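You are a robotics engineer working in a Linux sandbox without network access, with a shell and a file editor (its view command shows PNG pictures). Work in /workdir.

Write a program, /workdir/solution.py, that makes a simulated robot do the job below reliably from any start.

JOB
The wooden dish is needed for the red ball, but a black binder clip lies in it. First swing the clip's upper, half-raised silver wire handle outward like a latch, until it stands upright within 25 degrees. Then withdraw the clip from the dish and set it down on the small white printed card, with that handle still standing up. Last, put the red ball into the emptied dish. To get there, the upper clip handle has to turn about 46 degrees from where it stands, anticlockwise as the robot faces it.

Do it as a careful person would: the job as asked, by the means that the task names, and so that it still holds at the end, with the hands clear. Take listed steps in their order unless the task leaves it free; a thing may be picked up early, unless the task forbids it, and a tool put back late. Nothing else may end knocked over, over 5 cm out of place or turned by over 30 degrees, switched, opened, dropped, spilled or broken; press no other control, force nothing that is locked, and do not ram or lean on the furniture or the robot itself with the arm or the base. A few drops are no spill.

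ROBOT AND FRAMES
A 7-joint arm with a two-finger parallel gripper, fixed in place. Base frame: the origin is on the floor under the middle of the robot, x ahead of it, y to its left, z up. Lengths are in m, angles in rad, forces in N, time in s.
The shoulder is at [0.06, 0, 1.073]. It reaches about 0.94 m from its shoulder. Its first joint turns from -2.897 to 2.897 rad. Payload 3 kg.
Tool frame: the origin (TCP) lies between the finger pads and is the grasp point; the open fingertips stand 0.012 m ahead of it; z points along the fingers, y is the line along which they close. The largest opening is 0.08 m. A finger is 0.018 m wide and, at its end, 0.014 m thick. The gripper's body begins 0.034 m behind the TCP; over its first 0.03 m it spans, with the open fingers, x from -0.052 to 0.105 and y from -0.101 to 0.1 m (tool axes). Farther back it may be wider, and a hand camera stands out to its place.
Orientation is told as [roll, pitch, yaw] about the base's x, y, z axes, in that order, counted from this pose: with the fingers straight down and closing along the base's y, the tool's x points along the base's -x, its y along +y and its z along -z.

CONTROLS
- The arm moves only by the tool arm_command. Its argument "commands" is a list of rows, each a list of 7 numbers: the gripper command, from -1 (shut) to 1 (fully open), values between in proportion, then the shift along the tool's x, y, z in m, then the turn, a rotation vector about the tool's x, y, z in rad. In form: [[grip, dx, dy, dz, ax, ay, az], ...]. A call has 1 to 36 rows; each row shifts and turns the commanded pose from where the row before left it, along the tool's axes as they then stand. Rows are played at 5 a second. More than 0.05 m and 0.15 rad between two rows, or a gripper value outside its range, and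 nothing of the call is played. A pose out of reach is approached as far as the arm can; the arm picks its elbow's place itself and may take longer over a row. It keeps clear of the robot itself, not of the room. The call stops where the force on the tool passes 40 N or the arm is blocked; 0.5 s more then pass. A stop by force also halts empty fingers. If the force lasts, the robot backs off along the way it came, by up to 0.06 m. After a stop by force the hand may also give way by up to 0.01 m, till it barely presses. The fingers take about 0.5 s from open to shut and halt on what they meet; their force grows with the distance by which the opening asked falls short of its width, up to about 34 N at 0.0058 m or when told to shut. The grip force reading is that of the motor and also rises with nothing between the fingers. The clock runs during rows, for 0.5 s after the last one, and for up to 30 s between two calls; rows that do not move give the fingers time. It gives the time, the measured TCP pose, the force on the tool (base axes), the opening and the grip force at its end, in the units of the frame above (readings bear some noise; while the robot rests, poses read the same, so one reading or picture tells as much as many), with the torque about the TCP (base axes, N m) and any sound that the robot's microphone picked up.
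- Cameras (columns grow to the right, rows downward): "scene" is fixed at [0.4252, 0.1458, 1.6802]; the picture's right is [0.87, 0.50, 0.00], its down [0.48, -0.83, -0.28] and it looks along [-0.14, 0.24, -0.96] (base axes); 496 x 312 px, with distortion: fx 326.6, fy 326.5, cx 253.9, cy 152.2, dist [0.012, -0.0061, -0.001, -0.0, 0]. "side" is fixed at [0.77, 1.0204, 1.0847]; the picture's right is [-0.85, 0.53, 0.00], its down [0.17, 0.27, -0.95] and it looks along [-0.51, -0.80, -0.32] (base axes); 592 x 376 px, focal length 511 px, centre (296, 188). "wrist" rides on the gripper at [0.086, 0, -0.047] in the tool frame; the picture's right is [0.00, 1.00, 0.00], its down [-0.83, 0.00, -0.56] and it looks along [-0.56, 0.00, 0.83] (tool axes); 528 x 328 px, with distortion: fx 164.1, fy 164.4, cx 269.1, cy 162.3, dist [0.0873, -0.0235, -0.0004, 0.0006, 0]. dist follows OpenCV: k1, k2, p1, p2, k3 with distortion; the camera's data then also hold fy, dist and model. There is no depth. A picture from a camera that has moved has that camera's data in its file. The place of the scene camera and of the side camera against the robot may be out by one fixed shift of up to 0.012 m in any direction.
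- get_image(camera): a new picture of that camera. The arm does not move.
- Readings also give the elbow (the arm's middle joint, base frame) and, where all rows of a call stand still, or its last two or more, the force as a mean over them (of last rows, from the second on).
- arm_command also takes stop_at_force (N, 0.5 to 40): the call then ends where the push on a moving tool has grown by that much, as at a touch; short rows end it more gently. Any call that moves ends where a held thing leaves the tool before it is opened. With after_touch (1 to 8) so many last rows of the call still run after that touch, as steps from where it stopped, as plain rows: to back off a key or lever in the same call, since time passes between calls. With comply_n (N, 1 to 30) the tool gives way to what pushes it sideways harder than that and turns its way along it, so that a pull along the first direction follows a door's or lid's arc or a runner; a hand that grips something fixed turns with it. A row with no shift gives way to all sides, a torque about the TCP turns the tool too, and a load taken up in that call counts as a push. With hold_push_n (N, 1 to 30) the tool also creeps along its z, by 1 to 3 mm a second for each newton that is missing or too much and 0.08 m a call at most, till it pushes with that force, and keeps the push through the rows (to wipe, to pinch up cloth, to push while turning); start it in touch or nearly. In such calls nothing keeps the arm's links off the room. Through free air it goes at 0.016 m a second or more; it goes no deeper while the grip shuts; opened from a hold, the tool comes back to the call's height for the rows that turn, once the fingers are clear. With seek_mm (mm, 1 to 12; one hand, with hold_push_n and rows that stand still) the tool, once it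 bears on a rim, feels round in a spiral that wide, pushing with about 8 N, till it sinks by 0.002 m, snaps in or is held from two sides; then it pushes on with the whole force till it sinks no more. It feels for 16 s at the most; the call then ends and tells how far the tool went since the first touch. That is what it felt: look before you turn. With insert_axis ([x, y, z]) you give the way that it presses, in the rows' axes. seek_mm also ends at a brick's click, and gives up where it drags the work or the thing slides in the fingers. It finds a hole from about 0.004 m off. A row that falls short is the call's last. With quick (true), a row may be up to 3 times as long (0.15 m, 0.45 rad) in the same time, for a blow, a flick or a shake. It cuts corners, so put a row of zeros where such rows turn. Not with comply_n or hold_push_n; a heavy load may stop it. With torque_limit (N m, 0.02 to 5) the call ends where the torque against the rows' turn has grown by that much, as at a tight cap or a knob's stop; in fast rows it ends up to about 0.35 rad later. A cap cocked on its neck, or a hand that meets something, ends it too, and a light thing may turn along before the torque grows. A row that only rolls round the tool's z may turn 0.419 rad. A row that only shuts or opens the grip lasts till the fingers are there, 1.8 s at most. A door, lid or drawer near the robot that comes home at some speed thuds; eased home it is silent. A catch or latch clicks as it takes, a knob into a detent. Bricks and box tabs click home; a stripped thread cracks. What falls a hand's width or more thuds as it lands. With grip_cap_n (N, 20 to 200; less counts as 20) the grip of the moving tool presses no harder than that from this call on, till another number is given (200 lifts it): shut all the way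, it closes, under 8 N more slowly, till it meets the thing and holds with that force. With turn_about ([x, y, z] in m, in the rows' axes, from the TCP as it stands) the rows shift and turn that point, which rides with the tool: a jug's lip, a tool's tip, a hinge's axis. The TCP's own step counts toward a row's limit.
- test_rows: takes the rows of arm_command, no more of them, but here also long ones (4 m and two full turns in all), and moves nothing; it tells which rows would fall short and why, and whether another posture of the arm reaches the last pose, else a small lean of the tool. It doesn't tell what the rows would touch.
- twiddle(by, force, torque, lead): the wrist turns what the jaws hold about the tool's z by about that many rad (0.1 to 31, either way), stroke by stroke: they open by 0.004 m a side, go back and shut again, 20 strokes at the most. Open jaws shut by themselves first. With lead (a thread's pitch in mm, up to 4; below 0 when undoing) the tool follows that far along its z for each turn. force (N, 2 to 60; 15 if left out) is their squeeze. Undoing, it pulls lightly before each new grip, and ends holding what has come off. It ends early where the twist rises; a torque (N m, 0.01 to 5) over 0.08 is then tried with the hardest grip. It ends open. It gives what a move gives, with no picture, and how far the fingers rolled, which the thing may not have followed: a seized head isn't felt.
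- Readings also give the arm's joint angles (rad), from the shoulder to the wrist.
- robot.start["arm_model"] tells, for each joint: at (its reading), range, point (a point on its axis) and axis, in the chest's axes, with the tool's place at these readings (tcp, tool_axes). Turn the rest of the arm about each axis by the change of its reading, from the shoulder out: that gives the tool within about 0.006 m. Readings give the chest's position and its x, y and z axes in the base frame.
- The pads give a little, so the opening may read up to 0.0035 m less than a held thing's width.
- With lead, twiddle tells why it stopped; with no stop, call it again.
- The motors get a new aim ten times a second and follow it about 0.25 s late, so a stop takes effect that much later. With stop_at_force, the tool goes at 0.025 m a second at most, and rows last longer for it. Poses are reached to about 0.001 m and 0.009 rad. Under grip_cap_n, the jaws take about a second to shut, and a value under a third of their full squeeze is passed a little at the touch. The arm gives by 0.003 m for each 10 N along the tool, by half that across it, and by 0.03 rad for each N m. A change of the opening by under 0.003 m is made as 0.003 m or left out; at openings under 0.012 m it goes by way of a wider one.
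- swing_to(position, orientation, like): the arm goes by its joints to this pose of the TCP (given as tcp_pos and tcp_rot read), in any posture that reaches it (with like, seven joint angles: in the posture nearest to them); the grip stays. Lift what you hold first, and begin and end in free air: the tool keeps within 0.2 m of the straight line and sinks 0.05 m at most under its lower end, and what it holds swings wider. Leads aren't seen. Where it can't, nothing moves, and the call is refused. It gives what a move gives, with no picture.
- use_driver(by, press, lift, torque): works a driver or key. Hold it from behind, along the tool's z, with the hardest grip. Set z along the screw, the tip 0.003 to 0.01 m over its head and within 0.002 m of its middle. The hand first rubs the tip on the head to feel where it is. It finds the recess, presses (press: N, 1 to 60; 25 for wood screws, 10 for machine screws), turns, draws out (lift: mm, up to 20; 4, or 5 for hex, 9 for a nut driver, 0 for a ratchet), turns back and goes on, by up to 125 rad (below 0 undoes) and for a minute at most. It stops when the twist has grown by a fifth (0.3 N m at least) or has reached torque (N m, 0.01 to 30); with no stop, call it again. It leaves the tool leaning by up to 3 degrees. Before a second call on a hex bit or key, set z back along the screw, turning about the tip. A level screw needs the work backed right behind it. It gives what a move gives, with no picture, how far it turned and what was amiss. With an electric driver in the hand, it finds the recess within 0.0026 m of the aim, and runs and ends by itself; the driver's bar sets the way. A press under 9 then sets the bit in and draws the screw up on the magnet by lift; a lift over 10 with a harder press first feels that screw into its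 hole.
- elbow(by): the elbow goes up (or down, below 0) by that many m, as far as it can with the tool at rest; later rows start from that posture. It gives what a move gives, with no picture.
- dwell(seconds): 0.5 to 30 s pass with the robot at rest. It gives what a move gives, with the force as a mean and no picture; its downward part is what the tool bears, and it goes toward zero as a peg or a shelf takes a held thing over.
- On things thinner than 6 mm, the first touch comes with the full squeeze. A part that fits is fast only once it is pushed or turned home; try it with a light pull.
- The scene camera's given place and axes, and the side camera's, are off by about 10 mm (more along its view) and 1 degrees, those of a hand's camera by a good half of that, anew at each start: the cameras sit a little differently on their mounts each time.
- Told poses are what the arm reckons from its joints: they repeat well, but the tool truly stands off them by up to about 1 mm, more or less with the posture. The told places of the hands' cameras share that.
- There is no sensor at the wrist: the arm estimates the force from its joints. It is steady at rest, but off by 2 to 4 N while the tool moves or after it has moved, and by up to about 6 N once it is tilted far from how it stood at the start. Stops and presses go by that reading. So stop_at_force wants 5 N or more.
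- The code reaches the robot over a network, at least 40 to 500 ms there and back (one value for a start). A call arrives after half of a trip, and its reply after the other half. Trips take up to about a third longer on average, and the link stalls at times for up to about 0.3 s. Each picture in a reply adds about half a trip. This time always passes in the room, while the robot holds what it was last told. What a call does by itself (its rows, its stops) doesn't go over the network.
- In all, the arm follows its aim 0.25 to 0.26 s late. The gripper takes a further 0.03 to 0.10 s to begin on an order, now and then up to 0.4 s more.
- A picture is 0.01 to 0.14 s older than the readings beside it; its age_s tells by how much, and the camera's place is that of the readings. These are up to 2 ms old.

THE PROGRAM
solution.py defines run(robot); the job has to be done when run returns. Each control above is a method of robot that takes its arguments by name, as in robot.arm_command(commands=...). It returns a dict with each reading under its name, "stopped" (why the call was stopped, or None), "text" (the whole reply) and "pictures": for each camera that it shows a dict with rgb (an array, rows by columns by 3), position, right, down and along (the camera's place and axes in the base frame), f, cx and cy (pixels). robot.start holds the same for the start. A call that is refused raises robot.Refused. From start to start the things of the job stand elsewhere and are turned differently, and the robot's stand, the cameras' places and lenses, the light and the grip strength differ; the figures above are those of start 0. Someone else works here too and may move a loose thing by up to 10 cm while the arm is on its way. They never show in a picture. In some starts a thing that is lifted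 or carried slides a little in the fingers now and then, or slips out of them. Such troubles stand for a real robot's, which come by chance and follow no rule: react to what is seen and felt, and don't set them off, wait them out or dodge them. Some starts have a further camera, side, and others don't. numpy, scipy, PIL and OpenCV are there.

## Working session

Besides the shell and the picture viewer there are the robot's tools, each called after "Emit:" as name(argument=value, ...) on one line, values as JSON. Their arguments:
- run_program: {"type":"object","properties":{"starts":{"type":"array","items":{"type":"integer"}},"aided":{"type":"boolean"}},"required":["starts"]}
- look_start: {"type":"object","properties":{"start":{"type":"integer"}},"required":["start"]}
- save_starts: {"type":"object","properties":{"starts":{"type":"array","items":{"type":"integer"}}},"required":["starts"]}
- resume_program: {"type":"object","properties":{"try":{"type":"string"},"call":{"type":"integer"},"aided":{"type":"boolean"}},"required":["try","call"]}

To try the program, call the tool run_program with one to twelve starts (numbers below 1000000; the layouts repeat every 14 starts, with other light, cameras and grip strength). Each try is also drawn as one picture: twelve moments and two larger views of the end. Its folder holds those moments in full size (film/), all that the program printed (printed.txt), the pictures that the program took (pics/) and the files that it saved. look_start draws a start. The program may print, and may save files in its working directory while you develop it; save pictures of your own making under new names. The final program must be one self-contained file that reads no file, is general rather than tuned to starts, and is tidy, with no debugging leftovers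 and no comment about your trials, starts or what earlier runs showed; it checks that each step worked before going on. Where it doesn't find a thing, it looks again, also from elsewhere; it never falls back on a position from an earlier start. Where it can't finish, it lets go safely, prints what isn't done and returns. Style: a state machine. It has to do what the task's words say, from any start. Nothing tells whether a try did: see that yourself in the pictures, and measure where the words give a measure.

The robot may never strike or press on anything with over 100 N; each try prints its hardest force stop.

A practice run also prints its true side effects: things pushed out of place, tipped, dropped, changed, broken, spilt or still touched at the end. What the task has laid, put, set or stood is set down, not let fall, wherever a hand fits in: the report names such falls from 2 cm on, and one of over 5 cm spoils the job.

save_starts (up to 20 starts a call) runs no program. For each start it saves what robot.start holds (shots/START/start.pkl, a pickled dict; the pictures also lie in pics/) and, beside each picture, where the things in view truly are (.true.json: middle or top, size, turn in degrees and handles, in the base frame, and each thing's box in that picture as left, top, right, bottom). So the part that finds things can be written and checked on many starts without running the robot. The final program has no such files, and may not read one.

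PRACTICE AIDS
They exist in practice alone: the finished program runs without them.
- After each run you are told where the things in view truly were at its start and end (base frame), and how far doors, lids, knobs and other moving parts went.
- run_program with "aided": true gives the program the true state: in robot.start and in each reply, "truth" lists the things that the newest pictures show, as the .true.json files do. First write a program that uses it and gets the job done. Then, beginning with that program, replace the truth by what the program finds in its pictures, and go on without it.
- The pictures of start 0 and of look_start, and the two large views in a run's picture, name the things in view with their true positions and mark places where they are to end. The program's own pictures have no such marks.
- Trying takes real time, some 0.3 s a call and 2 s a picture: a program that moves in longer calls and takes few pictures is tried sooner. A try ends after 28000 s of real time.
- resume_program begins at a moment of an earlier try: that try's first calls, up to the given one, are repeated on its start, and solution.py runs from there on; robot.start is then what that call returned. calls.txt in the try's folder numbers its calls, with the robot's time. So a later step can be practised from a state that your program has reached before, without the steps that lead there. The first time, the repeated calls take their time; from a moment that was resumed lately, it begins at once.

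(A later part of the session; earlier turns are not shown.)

Emit:
run_program(starts=[214,215,216,217,218,219,220,221,222,223,224,226])

```text
start 214: the program ran to its end; ended at 155 s after 89 calls; force stops 0; side effects: none; picture: runs/026_start214/film.png
truly, at the start (base frame, m): upper clip handle middle [0.427, 0.591, 0.771], turned to 44.3 degrees (shut 0.0, open 145.0); white card middle [0.262, 0.519, 0.75], turned -28.0 degrees; red ball middle [0.616, 0.17, 0.773], turned -135.0 degrees; wooden dish top [0.424, 0.594, 0.754], turned -135.0 degrees; monitor power button middle [0.569, -0.018, 0.834], slid to -0.0 (shut 0.0, open 0.002); monitor screen middle [0.696, 0.074, 0.95], turned to -0.0 degrees (shut 0.0, open 16.0); beige computer lid middle [0.56, 0.028, 0.781], turned -157.0 degrees; mouse receiver plug middle [0.513, 0.018, 0.767], turned -67.0 degrees; green mini computer middle [0.56, 0.028, 0.763], turned -157.0 degrees; video plug middle [0.6, 0.007, 0.766], turned 23.0 degrees; left mouse button middle [0.333, 0.141, 0.774], slid to -0.0 (shut 0.0, open 0.001); duct tape roll middle [0.487, 0.229, 0.777], turned -135.0 degrees; mouse wheel middle [0.324, 0.132, 0.773], turned to 0.0 degrees (shut 0.0, open 360.0); right mouse button middle [0.312, 0.125, 0.774], slid to -0.0 (shut 0.0, open 0.001); video lead middle [0.64, -0.044, 0.772]; brown ball seat middle [0.616, 0.17, 0.755], turned -93.0 degrees
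truly, at the end (base frame, m): upper clip handle middle [0.264, 0.525, 0.772], turned to 88.3 degrees (shut 0.0, open 145.0); white card middle [0.262, 0.519, 0.75], turned -28.0 degrees; red ball middle [0.425, 0.595, 0.77], turned -11.0 degrees; wooden dish top [0.424, 0.594, 0.754], turned -135.0 degrees; binder clip jaw middle [0.259, 0.516, 0.758], turned to -0.0 degrees (shut 0.0, open 28.0); lower clip handle middle [0.275, 0.542, 0.751], turned to 0.2 degrees (shut 0.0, open 176.0); cardboard chute middle [0.388, 0.31, 0.792], turned -135.0 degrees; wooden dish middle [0.424, 0.594, 0.765], turned -135.0 degrees; computer mouse middle [0.308, 0.152, 0.766], turned -143.0 degrees; duct tape roll middle [0.487, 0.229, 0.777], turned -135.0 degrees; left mouse button middle [0.333, 0.141, 0.774], slid to -0.0 (shut 0.0, open 0.001); mouse wheel middle [0.324, 0.132, 0.773], turned to 0.0 degrees (shut 0.0, open 360.0); right mouse button middle [0.312, 0.125, 0.774], slid to -0.0 (shut 0.0, open 0.001)
truly, parts that move: upper clip handle turns from 0 (shut) to 145 (open) degrees: 44.3 at the start, 44.3 to 88.9 on the way, 88.3 at the end; monitor power button slides from 0 (shut) to 2 (open) mm: -0 at the start, -0 to -0 on the way, -0 at the end; monitor screen turns from 0 (shut) to 16 (open) degrees: -0 at the start, -0 to -0 on the way, -0 at the end; left mouse button slides from 0 (shut) to 1 (open) mm: -0 at the start, -0 to -0 on the way, -0 at the end; mouse wheel turns from 0 (shut) to 360 (open) degrees: 0 at the start, 0 to 0 on the way, 0 at the end; right mouse button slides from 0 (shut) to 1 (open) mm: -0 at the start, -0 to -0 on the way, -0 at the end; lower clip handle turns from 0 (shut) to 176 (open) degrees: 0 at the start, 0 to 0.2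 on the way, 0.2 at the end; binder clip jaw turns from 0 (shut) to 28 (open) degrees: -0 at the start, -0 to -0 on the way, -0 at the end
Done.

start 215: the program ran to its end; ended at 165 s after 92 calls; force stops 0; side effects: none; picture: runs/026_start215/film.png
truly, at the start (base frame, m): upper clip handle middle [0.391, 0.698, 0.771], turned to 44.3 degrees (shut 0.0, open 145.0); binder clip middle [0.374, 0.714, 0.76], turned -135.0 degrees; white card middle [0.211, 0.617, 0.75], turned -3.0 degrees; red ball middle [0.581, 0.276, 0.773], turned -135.0 degrees; wooden dish top [0.389, 0.7, 0.754], turned -135.0 degrees; cardboard chute middle [0.353, 0.416, 0.792], turned -135.0 degrees; computer mouse middle [0.272, 0.258, 0.766], turned -143.0 degrees; left mouse button middle [0.297, 0.247, 0.774], slid to -0.0 (shut 0.0, open 0.001); right mouse button middle [0.277, 0.231, 0.774], slid to -0.0 (shut 0.0, open 0.001); duct tape roll middle [0.451, 0.335, 0.777], turned -135.0 degrees; cardboard sheet middle [0.499, 0.382, 0.751], turned -137.0 degrees
truly, at the end (base frame, m): upper clip handle middle [0.211, 0.621, 0.772], turned to 89.2 degrees (shut 0.0, open 145.0); binder clip middle [0.211, 0.611, 0.757], turned 0.0 degrees; white card middle [0.211, 0.617, 0.75], turned -3.0 degrees; red ball middle [0.387, 0.698, 0.77], turned -4.0 degrees; wooden dish top [0.389, 0.7, 0.754], turned -135.0 degrees; binder clip jaw middle [0.211, 0.611, 0.758], turned to -0.0 degrees (shut 0.0, open 28.0); lower clip handle middle [0.211, 0.641, 0.751], turned to 0.0 degrees (shut 0.0, open 176.0); cardboard chute middle [0.353, 0.416, 0.792], turned -135.0 degrees; wooden dish middle [0.389, 0.7, 0.765], turned -135.0 degrees; computer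 mouse middle [0.272, 0.258, 0.766], turned -143.0 degrees; left mouse button middle [0.297, 0.247, 0.774], slid to -0.0 (shut 0.0, open 0.001); duct tape roll middle [0.451, 0.335, 0.777], turned -135.0 degrees
truly, parts that move: upper clip handle turns from 0 (shut) to 145 (open) degrees: 44.3 at the start, 44.2 to 89.9 on the way, 89.2 at the end; left mouse button slides from 0 (shut) to 1 (open) mm: -0 at the start, -0 to -0 on the way, -0 at the end; right mouse button slides from 0 (shut) to 1 (open) mm: -0 at the start, -0 to -0 on the way, -0 at the end; lower clip handle turns from 0 (shut) to 176 (open) degrees: 0 at the start, 0 to 0.2 on the way, 0 at the end; binder clip jaw turns from 0 (shut) to 28 (open) degrees: -0 at the start, -0 to -0 on the way, -0 at the end; lamp shade turns from 0 (shut) to -35 (open) degrees: -0 at the start, -0 to -0 on the way, -0 at the end; mouse wheel turns from 0 (shut) to 360 (open) degrees: 0 at the start, 0 to 0 on the way, 0 at the end; monitor screen turns from 0 (shut) to 16 (open) degrees: -0 at the start, -0 to -0 on the way, -0 at the end
Done.

start 216: the program ran to its end; ended at 141 s after 90 calls; force stops 0; side effects: none; picture: runs/026_start216/film.png
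truly, at the start (base frame, m): upper clip handle middle [0.391, 0.698, 0.771], turned to 44.3 degrees (shut 0.0, open 145.0); binder clip middle [0.375, 0.714, 0.76], turned -135.0 degrees; white card middle [0.267, 0.664, 0.75], turned -81.0 degrees; red ball middle [0.581, 0.276, 0.773], turned -135.0 degrees; wooden dish top [0.389, 0.7, 0.754], turned -135.0 degrees; cardboard chute middle [0.353, 0.416, 0.792], turned -135.0 degrees; computer mouse middle [0.273, 0.258, 0.766], turned -143.0 degrees; left mouse button middle [0.297, 0.247, 0.774], slid to -0.0 (shut 0.0, open 0.001); right mouse button middle [0.277, 0.231, 0.774], slid to -0.0 (shut 0.0, open 0.001); binder clip jaw middle [0.375, 0.714, 0.761], turned to -0.0 degrees (shut 0.0, open 28.0); wooden dish middle [0.389, 0.7, 0.765], turned -135.0 degrees; lower clip handle middle [0.396, 0.693, 0.755], turned to 0.0 degrees (shut 0.0, open 176.0)
truly, at the end (base frame, m): upper clip handle middle [0.271, 0.666, 0.772], turned to 88.2 degrees (shut 0.0, open 145.0); binder clip middle [0.261, 0.664, 0.757], turned -79.0 degrees; white card middle [0.267, 0.664, 0.75], turned -81.0 degrees; red ball middle [0.388, 0.699, 0.77], turned -4.0 degrees; wooden dish top [0.389, 0.7, 0.754], turned -135.0 degrees; binder clip jaw middle [0.261, 0.664, 0.758], turned to -0.0 degrees (shut 0.0, open 28.0); lower clip handle middle [0.291, 0.67, 0.751], turned to 0.1 degrees (shut 0.0, open 176.0); wooden dish middle [0.389, 0.7, 0.765], turned -135.0 degrees; cardboard chute middle [0.353, 0.416, 0.792], turned -135.0 degrees; duct tape roll middle [0.451, 0.335, 0.777], turned -135.0 degrees; cardboard sheet middle [0.499, 0.382, 0.751], turned -137.0 degrees; lamp shade middle [0.652, 0.757, 1.127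], turned to -0.0 degrees (shut 0.0, open -35.0); computer mouse middle [0.273, 0.258, 0.766], turned -143.0 degrees; left mouse button middle [0.297, 0.247, 0.774], slid to -0.0 (shut 0.0, open 0.001)
truly, parts that move: upper clip handle turns from 0 (shut) to 145 (open) degrees: 44.3 at the start, 44.3 to 88.7 on the way, 88.2 at the end; left mouse button slides from 0 (shut) to 1 (open) mm: -0 at the start, -0 to -0 on the way, -0 at the end; right mouse button slides from 0 (shut) to 1 (open) mm: -0 at the start, -0 to -0 on the way, -0 at the end; binder clip jaw turns from 0 (shut) to 28 (open) degrees: -0 at the start, -0 to -0 on the way, -0 at the end; lower clip handle turns from 0 (shut) to 176 (open) degrees: 0 at the start, 0 to 0.1 on the way, 0.1 at the end; lamp shade turns from 0 (shut) to -35 (open) degrees: -0 at the start, -0 to -0 on the way, -0 at the end; mouse wheel turns from 0 (shut) to 360 (open) degrees: 0 at the start, 0 to 0 on the way, 0 at the end; monitor screen turns from 0 (shut) to 16 (open) degrees: -0 at the start, -0 to -0 on the way, -0 at the end
Done.

start 217: the program ran to its end; ended at 225 s after 133 calls; force stops 0; side effects: none; picture: runs/026_start217/film.png
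truly, at the start (base frame, m): upper clip handle middle [0.462, 0.627, 0.771], turned to 44.3 degrees (shut 0.0, open 145.0); binder clip middle [0.445, 0.644, 0.76], turned -135.0 degrees; white card middle [0.159, 0.354, 0.75], turned 70.0 degrees; red ball middle [0.652, 0.205, 0.773], turned -135.0 degrees; wooden dish top [0.459, 0.629, 0.754], turned -135.0 degrees; cardboard chute middle [0.424, 0.346, 0.792], turned -135.0 degrees; duct tape roll middle [0.522, 0.264, 0.777], turned -135.0 degrees; cardboard sheet middle [0.57, 0.311, 0.751], turned -137.0 degrees; left mouse button middle [0.368, 0.176, 0.774], slid to -0.0 (shut 0.0, open 0.001); computer mouse middle [0.343, 0.188, 0.766], turned -143.0 degrees; mouse wheel middle [0.359, 0.167, 0.773], turned to 0.0 degrees (shut 0.0, open 360.0); right mouse button middle [0.348, 0.161, 0.774], slid to -0.0 (shut 0.0, open 0.001); brown ball seat middle [0.652, 0.205, 0.755], turned -93.0 degrees; lower clip handle middle [0.467, 0.622, 0.755], turned to 0.0 degrees (shut 0.0, open 176.0); wooden dish middle [0.459, 0.629, 0.765], turned -135.0 degrees; binder clip jaw middle [0.445, 0.644, 0.761], turned to -0.0 degrees (shut 0.0, open 28.0)
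truly, at the end (base frame, m): upper clip handle middle [0.164, 0.356, 0.772], turned to 89.6 degrees (shut 0.0, open 145.0); binder clip middle [0.155, 0.36, 0.757], turned -109.0 degrees; white card middle [0.159, 0.354, 0.75], turned 70.0 degrees; red ball middle [0.46, 0.629, 0.77], turned -12.0 degrees; wooden dish top [0.459, 0.629, 0.754], turned -135.0 degrees; binder clip jaw middle [0.155, 0.359, 0.758], turned to -0.0 degrees (shut 0.0, open 28.0); lower clip handle middle [0.184, 0.35, 0.751], turned to 0.0 degrees (shut 0.0, open 176.0); computer mouse middle [0.343, 0.188, 0.766], turned -143.0 degrees; cardboard chute middle [0.424, 0.346, 0.792], turned -135.0 degrees; right mouse button middle [0.348, 0.161, 0.774], slid to -0.0 (shut 0.0, open 0.001); left mouse button middle [0.368, 0.176, 0.774], slid to -0.0 (shut 0.0, open 0.001); duct tape roll middle [0.522, 0.264, 0.777], turned -135.0 degrees
truly, parts that move: upper clip handle turns from 0 (shut) to 145 (open) degrees: 44.3 at the start, 44.2 to 89.8 on the way, 89.6 at the end; left mouse button slides from 0 (shut) to 1 (open) mm: -0 at the start, -0 to -0 on the way, -0 at the end; mouse wheel turns from 0 (shut) to 360 (open) degrees: 0 at the start, 0 to 0 on the way, 0 at the end; right mouse button slides from 0 (shut) to 1 (open) mm: -0 at the start, -0 to -0 on the way, -0 at the end; lower clip handle turns from 0 (shut) to 176 (open) degrees: 0 at the start, 0 to 0.1 on the way, 0 at the end; binder clip jaw turns from 0 (shut) to 28 (open) degrees: -0 at the start, -0 to -0 on the way, -0 at the end; lamp shade turns from 0 (shut) to -35 (open) degrees: -0 at the start, -0 to -0 on the way, -0 at the end; monitor screen turns from 0 (shut) to 16 (open) degrees: -0 at the start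, -0 to -0 on the way, -0 at the end
carry_clip: a move was stopped: stopped in row 17: the held thing left the tool; the commanded pose is now the measured one
Done.

start 218: the program ran to its end; ended at 146 s after 91 calls; force stops 0; side effects: none; picture: runs/026_start218/film.png
truly, at the start (base frame, m): upper clip handle middle [0.427, 0.662, 0.771], turned to 44.3 degrees (shut 0.0, open 145.0); white card middle [0.168, 0.501, 0.75], turned -28.0 degrees; red ball middle [0.616, 0.24, 0.773], turned -135.0 degrees; wooden dish top [0.424, 0.665, 0.754], turned -135.0 degrees; cardboard chute middle [0.388, 0.381, 0.792], turned -135.0 degrees; computer mouse middle [0.308, 0.223, 0.766], turned -143.0 degrees; left mouse button middle [0.333, 0.212, 0.774], slid to -0.0 (shut 0.0, open 0.001); right mouse button middle [0.312, 0.196, 0.774], slid to -0.0 (shut 0.0, open 0.001); mouse wheel middle [0.324, 0.202, 0.773], turned to 0.0 degrees (shut 0.0, open 360.0); duct tape roll middle [0.487, 0.3, 0.777], turned -135.0 degrees; wooden dish middle [0.424, 0.665, 0.765], turned -135.0 degrees; binder clip jaw middle [0.41, 0.679, 0.761], turned to -0.0 degrees (shut 0.0, open 28.0); cardboard sheet middle [0.534, 0.346, 0.751], turned -137.0 degrees
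truly, at the end (base frame, m): upper clip handle middle [0.169, 0.507, 0.772], turned to 87.3 degrees (shut 0.0, open 145.0); white card middle [0.168, 0.501, 0.75], turned -28.0 degrees; red ball middle [0.424, 0.665, 0.77], turned -8.0 degrees; wooden dish top [0.424, 0.665, 0.754], turned -135.0 degrees; binder clip jaw middle [0.163, 0.498, 0.758], turned to -0.0 degrees (shut 0.0, open 28.0); lower clip handle middle [0.179, 0.525, 0.751], turned to 0.0 degrees (shut 0.0, open 176.0); cardboard chute middle [0.388, 0.381, 0.792], turned -135.0 degrees; wooden dish middle [0.424, 0.665, 0.765], turned -135.0 degrees; computer mouse middle [0.308, 0.223, 0.766], turned -143.0 degrees; left mouse button middle [0.333, 0.212, 0.774], slid to -0.0 (shut 0.0, open 0.001); mouse wheel middle [0.324, 0.202, 0.773], turned to 0.0 degrees (shut 0.0, open 360.0); right mouse button middle [0.312, 0.196, 0.774], slid to -0.0 (shut 0.0, open 0.001); duct tape roll middle [0.487, 0.3, 0.777], turned -135.0 degrees
truly, parts that move: upper clip handle turns from 0 (shut) to 145 (open) degrees: 44.3 at the start, 44.2 to 87.4 on the way, 87.3 at the end; left mouse button slides from 0 (shut) to 1 (open) mm: -0 at the start, -0 to -0 on the way, -0 at the end; right mouse button slides from 0 (shut) to 1 (open) mm: -0 at the start, -0 to -0 on the way, -0 at the end; mouse wheel turns from 0 (shut) to 360 (open) degrees: 0 at the start, 0 to 0 on the way, 0 at the end; binder clip jaw turns from 0 (shut) to 28 (open) degrees: -0 at the start, -0 to -0 on the way, -0 at the end; lamp shade turns from 0 (shut) to -35 (open) degrees: -0 at the start, -0 to -0 on the way, -0 at the end; lower clip handle turns from 0 (shut) to 176 (open) degrees: 0 at the start, 0 to 0.1 on the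 way, 0 at the end; monitor screen turns from 0 (shut) to 16 (open) degrees: -0 at the start, -0 to -0 on the way, -0 at the end
Done.

start 219: the program ran to its end; ended at 175 s after 92 calls; force stops 0; side effects: none; picture: runs/026_start219/film.png
truly, at the start (base frame, m): upper clip handle middle [0.391, 0.698, 0.771], turned to 44.3 degrees (shut 0.0, open 145.0); binder clip middle [0.375, 0.714, 0.76], turned -135.0 degrees; white card middle [0.217, 0.695, 0.75], turned 173.0 degrees; red ball middle [0.581, 0.276, 0.773], turned -135.0 degrees; wooden dish top [0.389, 0.7, 0.754], turned -135.0 degrees; cardboard chute middle [0.353, 0.416, 0.792], turned -135.0 degrees; duct tape roll middle [0.451, 0.335, 0.777], turned -135.0 degrees; cardboard sheet middle [0.499, 0.382, 0.751], turned -137.0 degrees; left mouse button middle [0.297, 0.247, 0.774], slid to -0.0 (shut 0.0, open 0.001); mouse wheel middle [0.288, 0.238, 0.773], turned to 0.0 degrees (shut 0.0, open 360.0); computer mouse middle [0.273, 0.258, 0.766], turned -143.0 degrees; right mouse button middle [0.277, 0.231, 0.774], slid to -0.0 (shut 0.0, open 0.001); brown ball seat middle [0.581, 0.276, 0.755], turned -93.0 degrees; monitor screen middle [0.66, 0.18, 0.95], turned to -0.0 degrees (shut 0.0, open 16.0); lower clip handle middle [0.396, 0.693, 0.755], turned to 0.0 degrees (shut 0.0, open 176.0); wooden dish middle [0.389, 0.7, 0.765], turned -135.0 degrees
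truly, at the end (base frame, m): upper clip handle middle [0.217, 0.702, 0.772], turned to 87.7 degrees (shut 0.0, open 145.0); binder clip middle [0.215, 0.691, 0.757], turned -11.0 degrees; white card middle [0.217, 0.695, 0.75], turned 174.0 degrees; red ball middle [0.388, 0.699, 0.77], turned -4.0 degrees; wooden dish top [0.389, 0.7, 0.754], turned -135.0 degrees; binder clip jaw middle [0.215, 0.692, 0.758], turned to -0.0 degrees (shut 0.0, open 28.0); lower clip handle middle [0.22, 0.722, 0.751], turned to 0.0 degrees (shut 0.0, open 176.0); wooden dish middle [0.389, 0.7, 0.765], turned -135.0 degrees; cardboard chute middle [0.353, 0.416, 0.792], turned -135.0 degrees
truly, parts that move: upper clip handle turns from 0 (shut) to 145 (open) degrees: 44.3 at the start, 44.3 to 87.7 on the way, 87.7 at the end; left mouse button slides from 0 (shut) to 1 (open) mm: -0 at the start, -0 to -0 on the way, -0 at the end; mouse wheel turns from 0 (shut) to 360 (open) degrees: 0 at the start, 0 to 0 on the way, 0 at the end; right mouse button slides from 0 (shut) to 1 (open) mm: -0 at the start, -0 to -0 on the way, -0 at the end; monitor screen turns from 0 (shut) to 16 (open) degrees: -0 at the start, -0 to -0 on the way, -0 at the end; lower clip handle turns from 0 (shut) to 176 (open) degrees: 0 at the start, 0 to 0.1 on the way, 0 at the end; binder clip jaw turns from 0 (shut) to 28 (open) degrees: -0 at the start, -0 to -0 on the way, -0 at the end; lamp shade turns from 0 (shut) to -35 (open) degrees: -0 at the start, -0 to -0 on the way, -0 at the end
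Done.

start 220: the program ran to its end; ended at 144 s after 101 calls; force stops 0; side effects: none; picture: runs/026_start220/film.png
truly, at the start (base frame, m): upper clip handle middle [0.462, 0.698, 0.771], turned to 44.3 degrees (shut 0.0, open 145.0); binder clip middle [0.445, 0.714, 0.76], turned -135.0 degrees; white card middle [0.124, 0.472, 0.75], turned 49.0 degrees; red ball middle [0.652, 0.276, 0.773], turned -135.0 degrees; wooden dish top [0.46, 0.7, 0.754], turned -135.0 degrees
truly, at the end (base frame, m): upper clip handle middle [0.118, 0.476, 0.772], turned to 88.2 degrees (shut 0.0, open 145.0); binder clip middle [0.126, 0.469, 0.757], turned 52.0 degrees; white card middle [0.124, 0.472, 0.75], turned 49.0 degrees; red ball middle [0.459, 0.7, 0.77], turned -9.0 degrees; wooden dish top [0.46, 0.7, 0.754], turned -135.0 degrees; binder clip jaw middle [0.126, 0.47, 0.758], turned to -0.0 degrees (shut 0.0, open 28.0); lower clip handle middle [0.102, 0.488, 0.751], turned to 0.2 degrees (shut 0.0, open 176.0); cardboard chute middle [0.424, 0.416, 0.792], turned -135.0 degrees; computer mouse middle [0.343, 0.258, 0.766], turned -143.0 degrees; right mouse button middle [0.348, 0.231, 0.774], slid to -0.0 (shut 0.0, open 0.001); left mouse button middle [0.368, 0.247, 0.774], slid to -0.0 (shut 0.0, open 0.001)
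truly, parts that move: upper clip handle turns from 0 (shut) to 145 (open) degrees: 44.3 at the start, 44.1 to 88.8 on the way, 88.2 at the end; binder clip jaw turns from 0 (shut) to 28 (open) degrees: -0 at the start, -0 to -0 on the way, -0 at the end; lower clip handle turns from 0 (shut) to 176 (open) degrees: 0 at the start, 0 to 0.2 on the way, 0.2 at the end; left mouse button slides from 0 (shut) to 1 (open) mm: -0 at the start, -0 to -0 on the way, -0 at the end; right mouse button slides from 0 (shut) to 1 (open) mm: -0 at the start, -0 to -0 on the way, -0 at the end; lamp shade turns from 0 (shut) to -35 (open) degrees: -0 at the start, -0 to -0 on the way, -0 at the end; mouse wheel turns from 0 (shut) to 360 (open) degrees: 0 at the start, 0 to 0 on the way, 0 at the end; monitor screen turns from 0 (shut) to 16 (open) degrees: -0 at the start, -0 to -0 on the way, -0 at the end
Done.

start 221: the program ran to its end; ended at 141 s after 90 calls; force stops 0; side effects: none; picture: runs/026_start221/film.png
truly, at the start (base frame, m): upper clip handle middle [0.427, 0.662, 0.771], turned to 44.3 degrees (shut 0.0, open 145.0); white card middle [0.185, 0.567, 0.75], turned -86.0 degrees; red ball middle [0.616, 0.24, 0.773], turned -135.0 degrees; wooden dish top [0.424, 0.665, 0.754], turned -135.0 degrees; monitor power button middle [0.569, 0.053, 0.834], slid to -0.0 (shut 0.0, open 0.002); monitor screen middle [0.696, 0.145, 0.95], turned to -0.0 degrees (shut 0.0, open 16.0); beige computer lid middle [0.56, 0.098, 0.781], turned -157.0 degrees; mouse receiver plug middle [0.513, 0.089, 0.767], turned -67.0 degrees; green mini computer middle [0.56, 0.098, 0.763], turned -157.0 degrees; video plug middle [0.6, 0.077, 0.766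], turned 23.0 degrees; video lead middle [0.64, 0.027, 0.772]; card reader lead middle [0.616, -0.007, 0.763]; left mouse button middle [0.333, 0.212, 0.774], slid to -0.0 (shut 0.0, open 0.001); mouse wheel middle [0.324, 0.202, 0.773], turned to 0.0 degrees (shut 0.0, open 360.0); right mouse button middle [0.312, 0.196, 0.774], slid to -0.0 (shut 0.0, open 0.001); duct tape roll middle [0.487, 0.3, 0.777], turned -135.0 degrees
truly, at the end (base frame, m): upper clip handle middle [0.19, 0.566, 0.772], turned to 88.9 degrees (shut 0.0, open 145.0); white card middle [0.185, 0.567, 0.75], turned -86.0 degrees; red ball middle [0.423, 0.665, 0.77], turned -8.0 degrees; wooden dish top [0.424, 0.665, 0.754], turned -135.0 degrees; binder clip jaw middle [0.181, 0.565, 0.758], turned to -0.0 degrees (shut 0.0, open 28.0); lower clip handle middle [0.211, 0.569, 0.751], turned to 0.0 degrees (shut 0.0, open 176.0); cardboard chute middle [0.388, 0.381, 0.792], turned -135.0 degrees; wooden dish middle [0.424, 0.665, 0.765], turned -135.0 degrees; computer mouse middle [0.308, 0.223, 0.766], turned -143.0 degrees; left mouse button middle [0.333, 0.212, 0.774], slid to -0.0 (shut 0.0, open 0.001); right mouse button middle [0.312, 0.196, 0.774], slid to -0.0 (shut 0.0, open 0.001)
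truly, parts that move: upper clip handle turns from 0 (shut) to 145 (open) degrees: 44.3 at the start, 44.1 to 88.9 on the way, 88.9 at the end; monitor power button slides from 0 (shut) to 2 (open) mm: -0 at the start, -0 to -0 on the way, -0 at the end; monitor screen turns from 0 (shut) to 16 (open) degrees: -0 at the start, -0 to -0 on the way, -0 at the end; left mouse button slides from 0 (shut) to 1 (open) mm: -0 at the start, -0 to -0 on the way, -0 at the end; mouse wheel turns from 0 (shut) to 360 (open) degrees: 0 at the start, 0 to 0 on the way, 0 at the end; right mouse button slides from 0 (shut) to 1 (open) mm: -0 at the start, -0 to -0 on the way, -0 at the end; binder clip jaw turns from 0 (shut) to 28 (open) degrees: -0 at the start, -0 to -0 on the way, -0 at the end; lower clip handle turns from 0 (shut) to 176 (open) degrees: 0 at the start, 0 to 0.1 on the way, 0 at the end
Done.

start 222: the program ran to its end; ended at 161 s after 90 calls; force stops 0; side effects: none; picture: runs/026_start222/film.png
truly, at the start (base frame, m): upper clip handle middle [0.391, 0.627, 0.771], turned to 44.3 degrees (shut 0.0, open 145.0); binder clip middle [0.375, 0.644, 0.76], turned -135.0 degrees; white card middle [0.047, 0.419, 0.75], turned 87.0 degrees; red ball middle [0.581, 0.205, 0.773], turned -135.0 degrees; wooden dish top [0.389, 0.629, 0.754], turned -135.0 degrees; cardboard chute middle [0.353, 0.345, 0.792], turned -135.0 degrees; computer mouse middle [0.273, 0.188, 0.766], turned -143.0 degrees; left mouse button middle [0.297, 0.176, 0.774], slid to -0.0 (shut 0.0, open 0.001); right mouse button middle [0.277, 0.161, 0.774], slid to -0.0 (shut 0.0, open 0.001); duct tape roll middle [0.451, 0.264, 0.777], turned -135.0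 degrees; cardboard sheet middle [0.499, 0.311, 0.751], turned -137.0 degrees
truly, at the end (base frame, m): upper clip handle middle [0.051, 0.422, 0.772], turned to 89.2 degrees (shut 0.0, open 145.0); binder clip middle [0.04, 0.422, 0.757], turned -89.0 degrees; white card middle [0.047, 0.419, 0.75], turned 87.0 degrees; red ball middle [0.388, 0.629, 0.77], turned -7.0 degrees; wooden dish top [0.389, 0.629, 0.754], turned -135.0 degrees; binder clip jaw middle [0.041, 0.422, 0.758], turned to -0.0 degrees (shut 0.0, open 28.0); lower clip handle middle [0.071, 0.423, 0.751], turned to 0.0 degrees (shut 0.0, open 176.0); cardboard chute middle [0.353, 0.345, 0.792], turned -135.0 degrees; computer mouse middle [0.273, 0.188, 0.766], turned -143.0 degrees; right mouse button middle [0.277, 0.161, 0.774], slid to -0.0 (shut 0.0, open 0.001); left mouse button middle [0.297, 0.176, 0.774], slid to -0.0 (shut 0.0, open 0.001)
truly, parts that move: upper clip handle turns from 0 (shut) to 145 (open) degrees: 44.3 at the start, 44.1 to 89.4 on the way, 89.2 at the end; left mouse button slides from 0 (shut) to 1 (open) mm: -0 at the start, -0 to -0 on the way, -0 at the end; right mouse button slides from 0 (shut) to 1 (open) mm: -0 at the start, -0 to -0 on the way, -0 at the end; lower clip handle turns from 0 (shut) to 176 (open) degrees: 0 at the start, 0 to 0.1 on the way, 0 at the end; binder clip jaw turns from 0 (shut) to 28 (open) degrees: -0 at the start, -0 to -0 on the way, -0 at the end; lamp shade turns from 0 (shut) to -35 (open) degrees: -0 at the start, -0 to -0 on the way, -0 at the end; mouse wheel turns from 0 (shut) to 360 (open) degrees: 0 at the start, 0 to 0 on the way, 0 at the end; monitor screen turns from 0 (shut) to 16 (open) degrees: -0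 at the start, -0 to -0 on the way, -0 at the end
Done.

start 223: the program ran to its end; ended at 146 s after 91 calls; force stops 0; side effects: none; picture: runs/026_start223/film.png
truly, at the start (base frame, m): upper clip handle middle [0.391, 0.698, 0.771], turned to 44.3 degrees (shut 0.0, open 145.0); binder clip middle [0.375, 0.714, 0.76], turned -135.0 degrees; white card middle [0.241, 0.448, 0.75], turned 70.0 degrees; red ball middle [0.581, 0.276, 0.773], turned -135.0 degrees; wooden dish top [0.389, 0.7, 0.754], turned -135.0 degrees; cardboard chute middle [0.353, 0.416, 0.792], turned -135.0 degrees; left mouse button middle [0.297, 0.247, 0.774], slid to -0.0 (shut 0.0, open 0.001); computer mouse middle [0.273, 0.258, 0.766], turned -143.0 degrees; mouse wheel middle [0.288, 0.238, 0.773], turned to 0.0 degrees (shut 0.0, open 360.0); right mouse button middle [0.277, 0.231, 0.774], slid to -0.0 (shut 0.0, open 0.001); duct tape roll middle [0.451, 0.335, 0.777], turned -135.0 degrees; cardboard sheet middle [0.499, 0.382, 0.751], turned -137.0 degrees; mouse receiver plug middle [0.477, 0.124, 0.767], turned -67.0 degrees; beige computer lid middle [0.525, 0.134, 0.781], turned -157.0 degrees; lower clip handle middle [0.396, 0.693, 0.755], turned to 0.0 degrees (shut 0.0, open 176.0); monitor power button middle [0.534, 0.088, 0.834], slid to -0.0 (shut 0.0, open 0.002)
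truly, at the end (base frame, m): upper clip handle middle [0.244, 0.447, 0.772], turned to 88.4 degrees (shut 0.0, open 145.0); white card middle [0.241, 0.448, 0.75], turned 70.0 degrees; red ball middle [0.388, 0.7, 0.77], turned -5.0 degrees; wooden dish top [0.389, 0.7, 0.754], turned -135.0 degrees; cardboard chute middle [0.353, 0.416, 0.792], turned -135.0 degrees; binder clip jaw middle [0.235, 0.45, 0.758], turned to -0.0 degrees (shut 0.0, open 28.0); lower clip handle middle [0.263, 0.44, 0.751], turned to 0.2 degrees (shut 0.0, open 176.0); computer mouse middle [0.273, 0.258, 0.766], turned -143.0 degrees; left mouse button middle [0.297, 0.247, 0.774], slid to -0.0 (shut 0.0, open 0.001); right mouse button middle [0.277, 0.231, 0.774], slid to -0.0 (shut 0.0, open 0.001); duct tape roll middle [0.451, 0.335, 0.777], turned -135.0 degrees; cardboard sheet middle [0.499, 0.382, 0.751], turned -137.0 degrees; wooden dish middle [0.389, 0.7, 0.765], turned -135.0 degrees
truly, parts that move: upper clip handle turns from 0 (shut) to 145 (open) degrees: 44.3 at the start, 44.2 to 89 on the way, 88.4 at the end; left mouse button slides from 0 (shut) to 1 (open) mm: -0 at the start, -0 to -0 on the way, -0 at the end; mouse wheel turns from 0 (shut) to 360 (open) degrees: 0 at the start, 0 to 0 on the way, 0 at the end; right mouse button slides from 0 (shut) to 1 (open) mm: -0 at the start, -0 to -0 on the way, -0 at the end; lower clip handle turns from 0 (shut) to 176 (open) degrees: 0 at the start, 0 to 0.2 on the way, 0.2 at the end; monitor power button slides from 0 (shut) to 2 (open) mm: -0 at the start, -0 to -0 on the way, -0 at the end; binder clip jaw turns from 0 (shut) to 28 (open) degrees: -0 at the start, -0 to -0 on the way, -0 at the end; lamp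 shade turns from 0 (shut) to -35 (open) degrees: -0 at the start, -0 to -0 on the way, -0 at the end
Done.

start 224: the program ran to its end; ended at 146 s after 90 calls; force stops 0; side effects: none; picture: runs/026_start224/film.png
truly, at the start (base frame, m): upper clip handle middle [0.462, 0.627, 0.771], turned to 44.3 degrees (shut 0.0, open 145.0); binder clip middle [0.445, 0.644, 0.76], turned -135.0 degrees; white card middle [0.24, 0.412, 0.75], turned -149.0 degrees; red ball middle [0.652, 0.205, 0.773], turned -135.0 degrees; wooden dish top [0.459, 0.629, 0.754], turned -135.0 degrees; cardboard chute middle [0.424, 0.346, 0.792], turned -135.0 degrees
truly, at the end (base frame, m): upper clip handle middle [0.245, 0.409, 0.772], turned to 84.8 degrees (shut 0.0, open 145.0); binder clip middle [0.237, 0.417, 0.757], turned -135.0 degrees; white card middle [0.24, 0.412, 0.75], turned -149.0 degrees; red ball middle [0.458, 0.629, 0.77], turned -12.0 degrees; wooden dish top [0.458, 0.63, 0.754], turned -135.0 degrees; binder clip jaw middle [0.237, 0.417, 0.758], turned to -0.0 degrees (shut 0.0, open 28.0); lower clip handle middle [0.258, 0.395, 0.751], turned to 0.0 degrees (shut 0.0, open 176.0); cardboard chute middle [0.424, 0.346, 0.792], turned -135.0 degrees; computer mouse middle [0.343, 0.188, 0.766], turned -143.0 degrees; left mouse button middle [0.368, 0.176, 0.774], slid to -0.0 (shut 0.0, open 0.001); right mouse button middle [0.348, 0.161, 0.774], slid to -0.0 (shut 0.0, open 0.001); duct tape roll middle [0.522, 0.264, 0.777], turned -135.0 degrees; wooden dish middle [0.458, 0.63, 0.765], turned -135.0 degrees; cardboard sheet middle [0.57, 0.311, 0.751], turned -137.0 degrees
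truly, parts that move: upper clip handle turns from 0 (shut) to 145 (open) degrees: 44.3 at the start, 44 to 84.8 on the way, 84.8 at the end; lower clip handle turns from 0 (shut) to 176 (open) degrees: 0 at the start, 0 to 0.1 on the way, 0 at the end; binder clip jaw turns from 0 (shut) to 28 (open) degrees: -0 at the start, -0 to -0 on the way, -0 at the end; left mouse button slides from 0 (shut) to 1 (open) mm: -0 at the start, -0 to -0 on the way, -0 at the end; right mouse button slides from 0 (shut) to 1 (open) mm: -0 at the start, -0 to -0 on the way, -0 at the end; lamp shade turns from 0 (shut) to -35 (open) degrees: -0 at the start, -0 to -0 on the way, -0 at the end; mouse wheel turns from 0 (shut) to 360 (open) degrees: 0 at the start, 0 to 0 on the way, 0 at the end; monitor screen turns from 0 (shut) to 16 (open) degrees: -0 at the start, -0 to -0 on the way, -0 at the end
Done.

start 226: the program ran to its end; ended at 143 s after 88 calls; force stops 0; side effects: none; picture: runs/026_start226/film.png
truly, at the start (base frame, m): upper clip handle middle [0.427, 0.591, 0.771], turned to 44.3 degrees (shut 0.0, open 145.0); binder clip middle [0.41, 0.608, 0.76], turned -135.0 degrees; white card middle [0.177, 0.29, 0.75], turned -100.0 degrees; red ball middle [0.616, 0.17, 0.773], turned -135.0 degrees; wooden dish top [0.424, 0.594, 0.754], turned -135.0 degrees; monitor power button middle [0.569, -0.018, 0.834], slid to -0.0 (shut 0.0, open 0.002); monitor screen middle [0.696, 0.074, 0.95], turned to -0.0 degrees (shut 0.0, open 16.0); beige computer lid middle [0.56, 0.028, 0.781], turned -157.0 degrees; mouse receiver plug middle [0.513, 0.018, 0.767], turned -67.0 degrees; green mini computer middle [0.56, 0.028, 0.763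], turned -157.0 degrees; video plug middle [0.6, 0.007, 0.766], turned 23.0 degrees; duct tape roll middle [0.487, 0.229, 0.777], turned -135.0 degrees; brown ball seat middle [0.616, 0.17, 0.755], turned -93.0 degrees; video lead middle [0.64, -0.044, 0.772]; monitor middle [0.73, 0.05, 0.852], turned -138.0 degrees; computer power lead middle [0.687, 0.001, 0.775]
truly, at the end (base frame, m): upper clip handle middle [0.181, 0.29, 0.772], turned to 86.9 degrees (shut 0.0, open 145.0); binder clip middle [0.17, 0.292, 0.757], turned -102.0 degrees; white card middle [0.177, 0.29, 0.75], turned -100.0 degrees; red ball middle [0.425, 0.593, 0.77], turned -11.0 degrees; wooden dish top [0.424, 0.594, 0.754], turned -135.0 degrees; binder clip jaw middle [0.171, 0.292, 0.758], turned to -0.0 degrees (shut 0.0, open 28.0); lower clip handle middle [0.2, 0.286, 0.751], turned to 0.1 degrees (shut 0.0, open 176.0); computer mouse middle [0.308, 0.152, 0.766], turned -143.0 degrees; cardboard chute middle [0.388, 0.31, 0.792], turned -135.0 degrees; right mouse button middle [0.312, 0.125, 0.774], slid to -0.0 (shut 0.0, open 0.001); left mouse button middle [0.333, 0.141, 0.774], slid to -0.0 (shut 0.0, open 0.001); duct tape roll middle [0.487, 0.229, 0.777], turned -135.0 degrees; cardboard sheet middle [0.534, 0.276, 0.751], turned -137.0 degrees; wooden dish middle [0.424, 0.594, 0.765], turned -135.0 degrees
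truly, parts that move: upper clip handle turns from 0 (shut) to 145 (open) degrees: 44.3 at the start, 44.1 to 87.5 on the way, 86.9 at the end; monitor power button slides from 0 (shut) to 2 (open) mm: -0 at the start, -0 to -0 on the way, -0 at the end; monitor screen turns from 0 (shut) to 16 (open) degrees: -0 at the start, -0 to -0 on the way, -0 at the end; binder clip jaw turns from 0 (shut) to 28 (open) degrees: -0 at the start, -0 to -0 on the way, -0 at the end; lower clip handle turns from 0 (shut) to 176 (open) degrees: 0 at the start, 0 to 0.2 on the way, 0.1 at the end; left mouse button slides from 0 (shut) to 1 (open) mm: -0 at the start, -0 to -0 on the way, -0 at the end; right mouse button slides from 0 (shut) to 1 (open) mm: -0 at the start, -0 to -0 on the way, -0 at the end; lamp shade turns from 0 (shut) to -35 (open) degrees: -0 at the start, -0 to -0 on the way, -0 at the end
Done.
```

```bash
cd /workdir; ls runs/026_start217 runs/026_start217/pics | head -70; cat runs/026_start224/calls.txt | head -30
```

```text
runs/026_start217:
calls.txt
film
film.png
pics
printed.txt
solution.py

runs/026_start217/pics:
000_scene.json
000_scene.png
000_side.json
000_side.png
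000_wrist.json
000_wrist.png
002_wrist.json
002_wrist.png
006_wrist.json
006_wrist.png
009_wrist.json
009_wrist.png
013_wrist.json
013_wrist.png
016_wrist.json
016_wrist.png
021_wrist.json
021_wrist.png
031_wrist.json
031_wrist.png
035_wrist.json
035_wrist.png
039_wrist.json
039_wrist.png
042_wrist.json
042_wrist.png
046_wrist.json
046_wrist.png
051_wrist.json
051_wrist.png
062_wrist.json
062_wrist.png
065_wrist.json
065_wrist.png
069_wrist.json
069_wrist.png
072_wrist.json
072_wrist.png
077_wrist.json
077_wrist.png
080_wrist.json
080_wrist.png
084_wrist.json
084_wrist.png
087_wrist.json
087_wrist.png
091_wrist.json
091_wrist.png
094_wrist.json
094_wrist.png
098_wrist.json
098_wrist.png
102_wrist.json
102_wrist.png
106_wrist.json
106_wrist.png
107_wrist.json
107_wrist.png
110_wrist.json
110_wrist.png
117_wrist.json
1 3.6 s arm_command
2 3.7 s get_image
3 4.0 s test_rows
4 8.3 s arm_command
5 8.4 s get_image
6 8.6 s test_rows
7 12.8 s arm_command
8 12.9 s get_image
9 13.1 s test_rows
10 16.5 s arm_command
11 16.6 s get_image
12 16.8 s test_rows
13 18.9 s arm_command
14 19.0 s get_image
15 20.9 s test_rows
16 22.2 s arm_command
17 24.2 s arm_command
18 24.4 s get_image
19 27.3 s arm_command
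20 29.1 s arm_command
21 32.2 s arm_command
22 33.2 s arm_command
23 35.8 s arm_command
24 36.0 s test_rows
25 38.8 s arm_command
26 38.9 s get_image
27 39.1 s test_rows
28 42.3 s arm_command
29 42.4 s get_image
30 46.0 s test_rows
```

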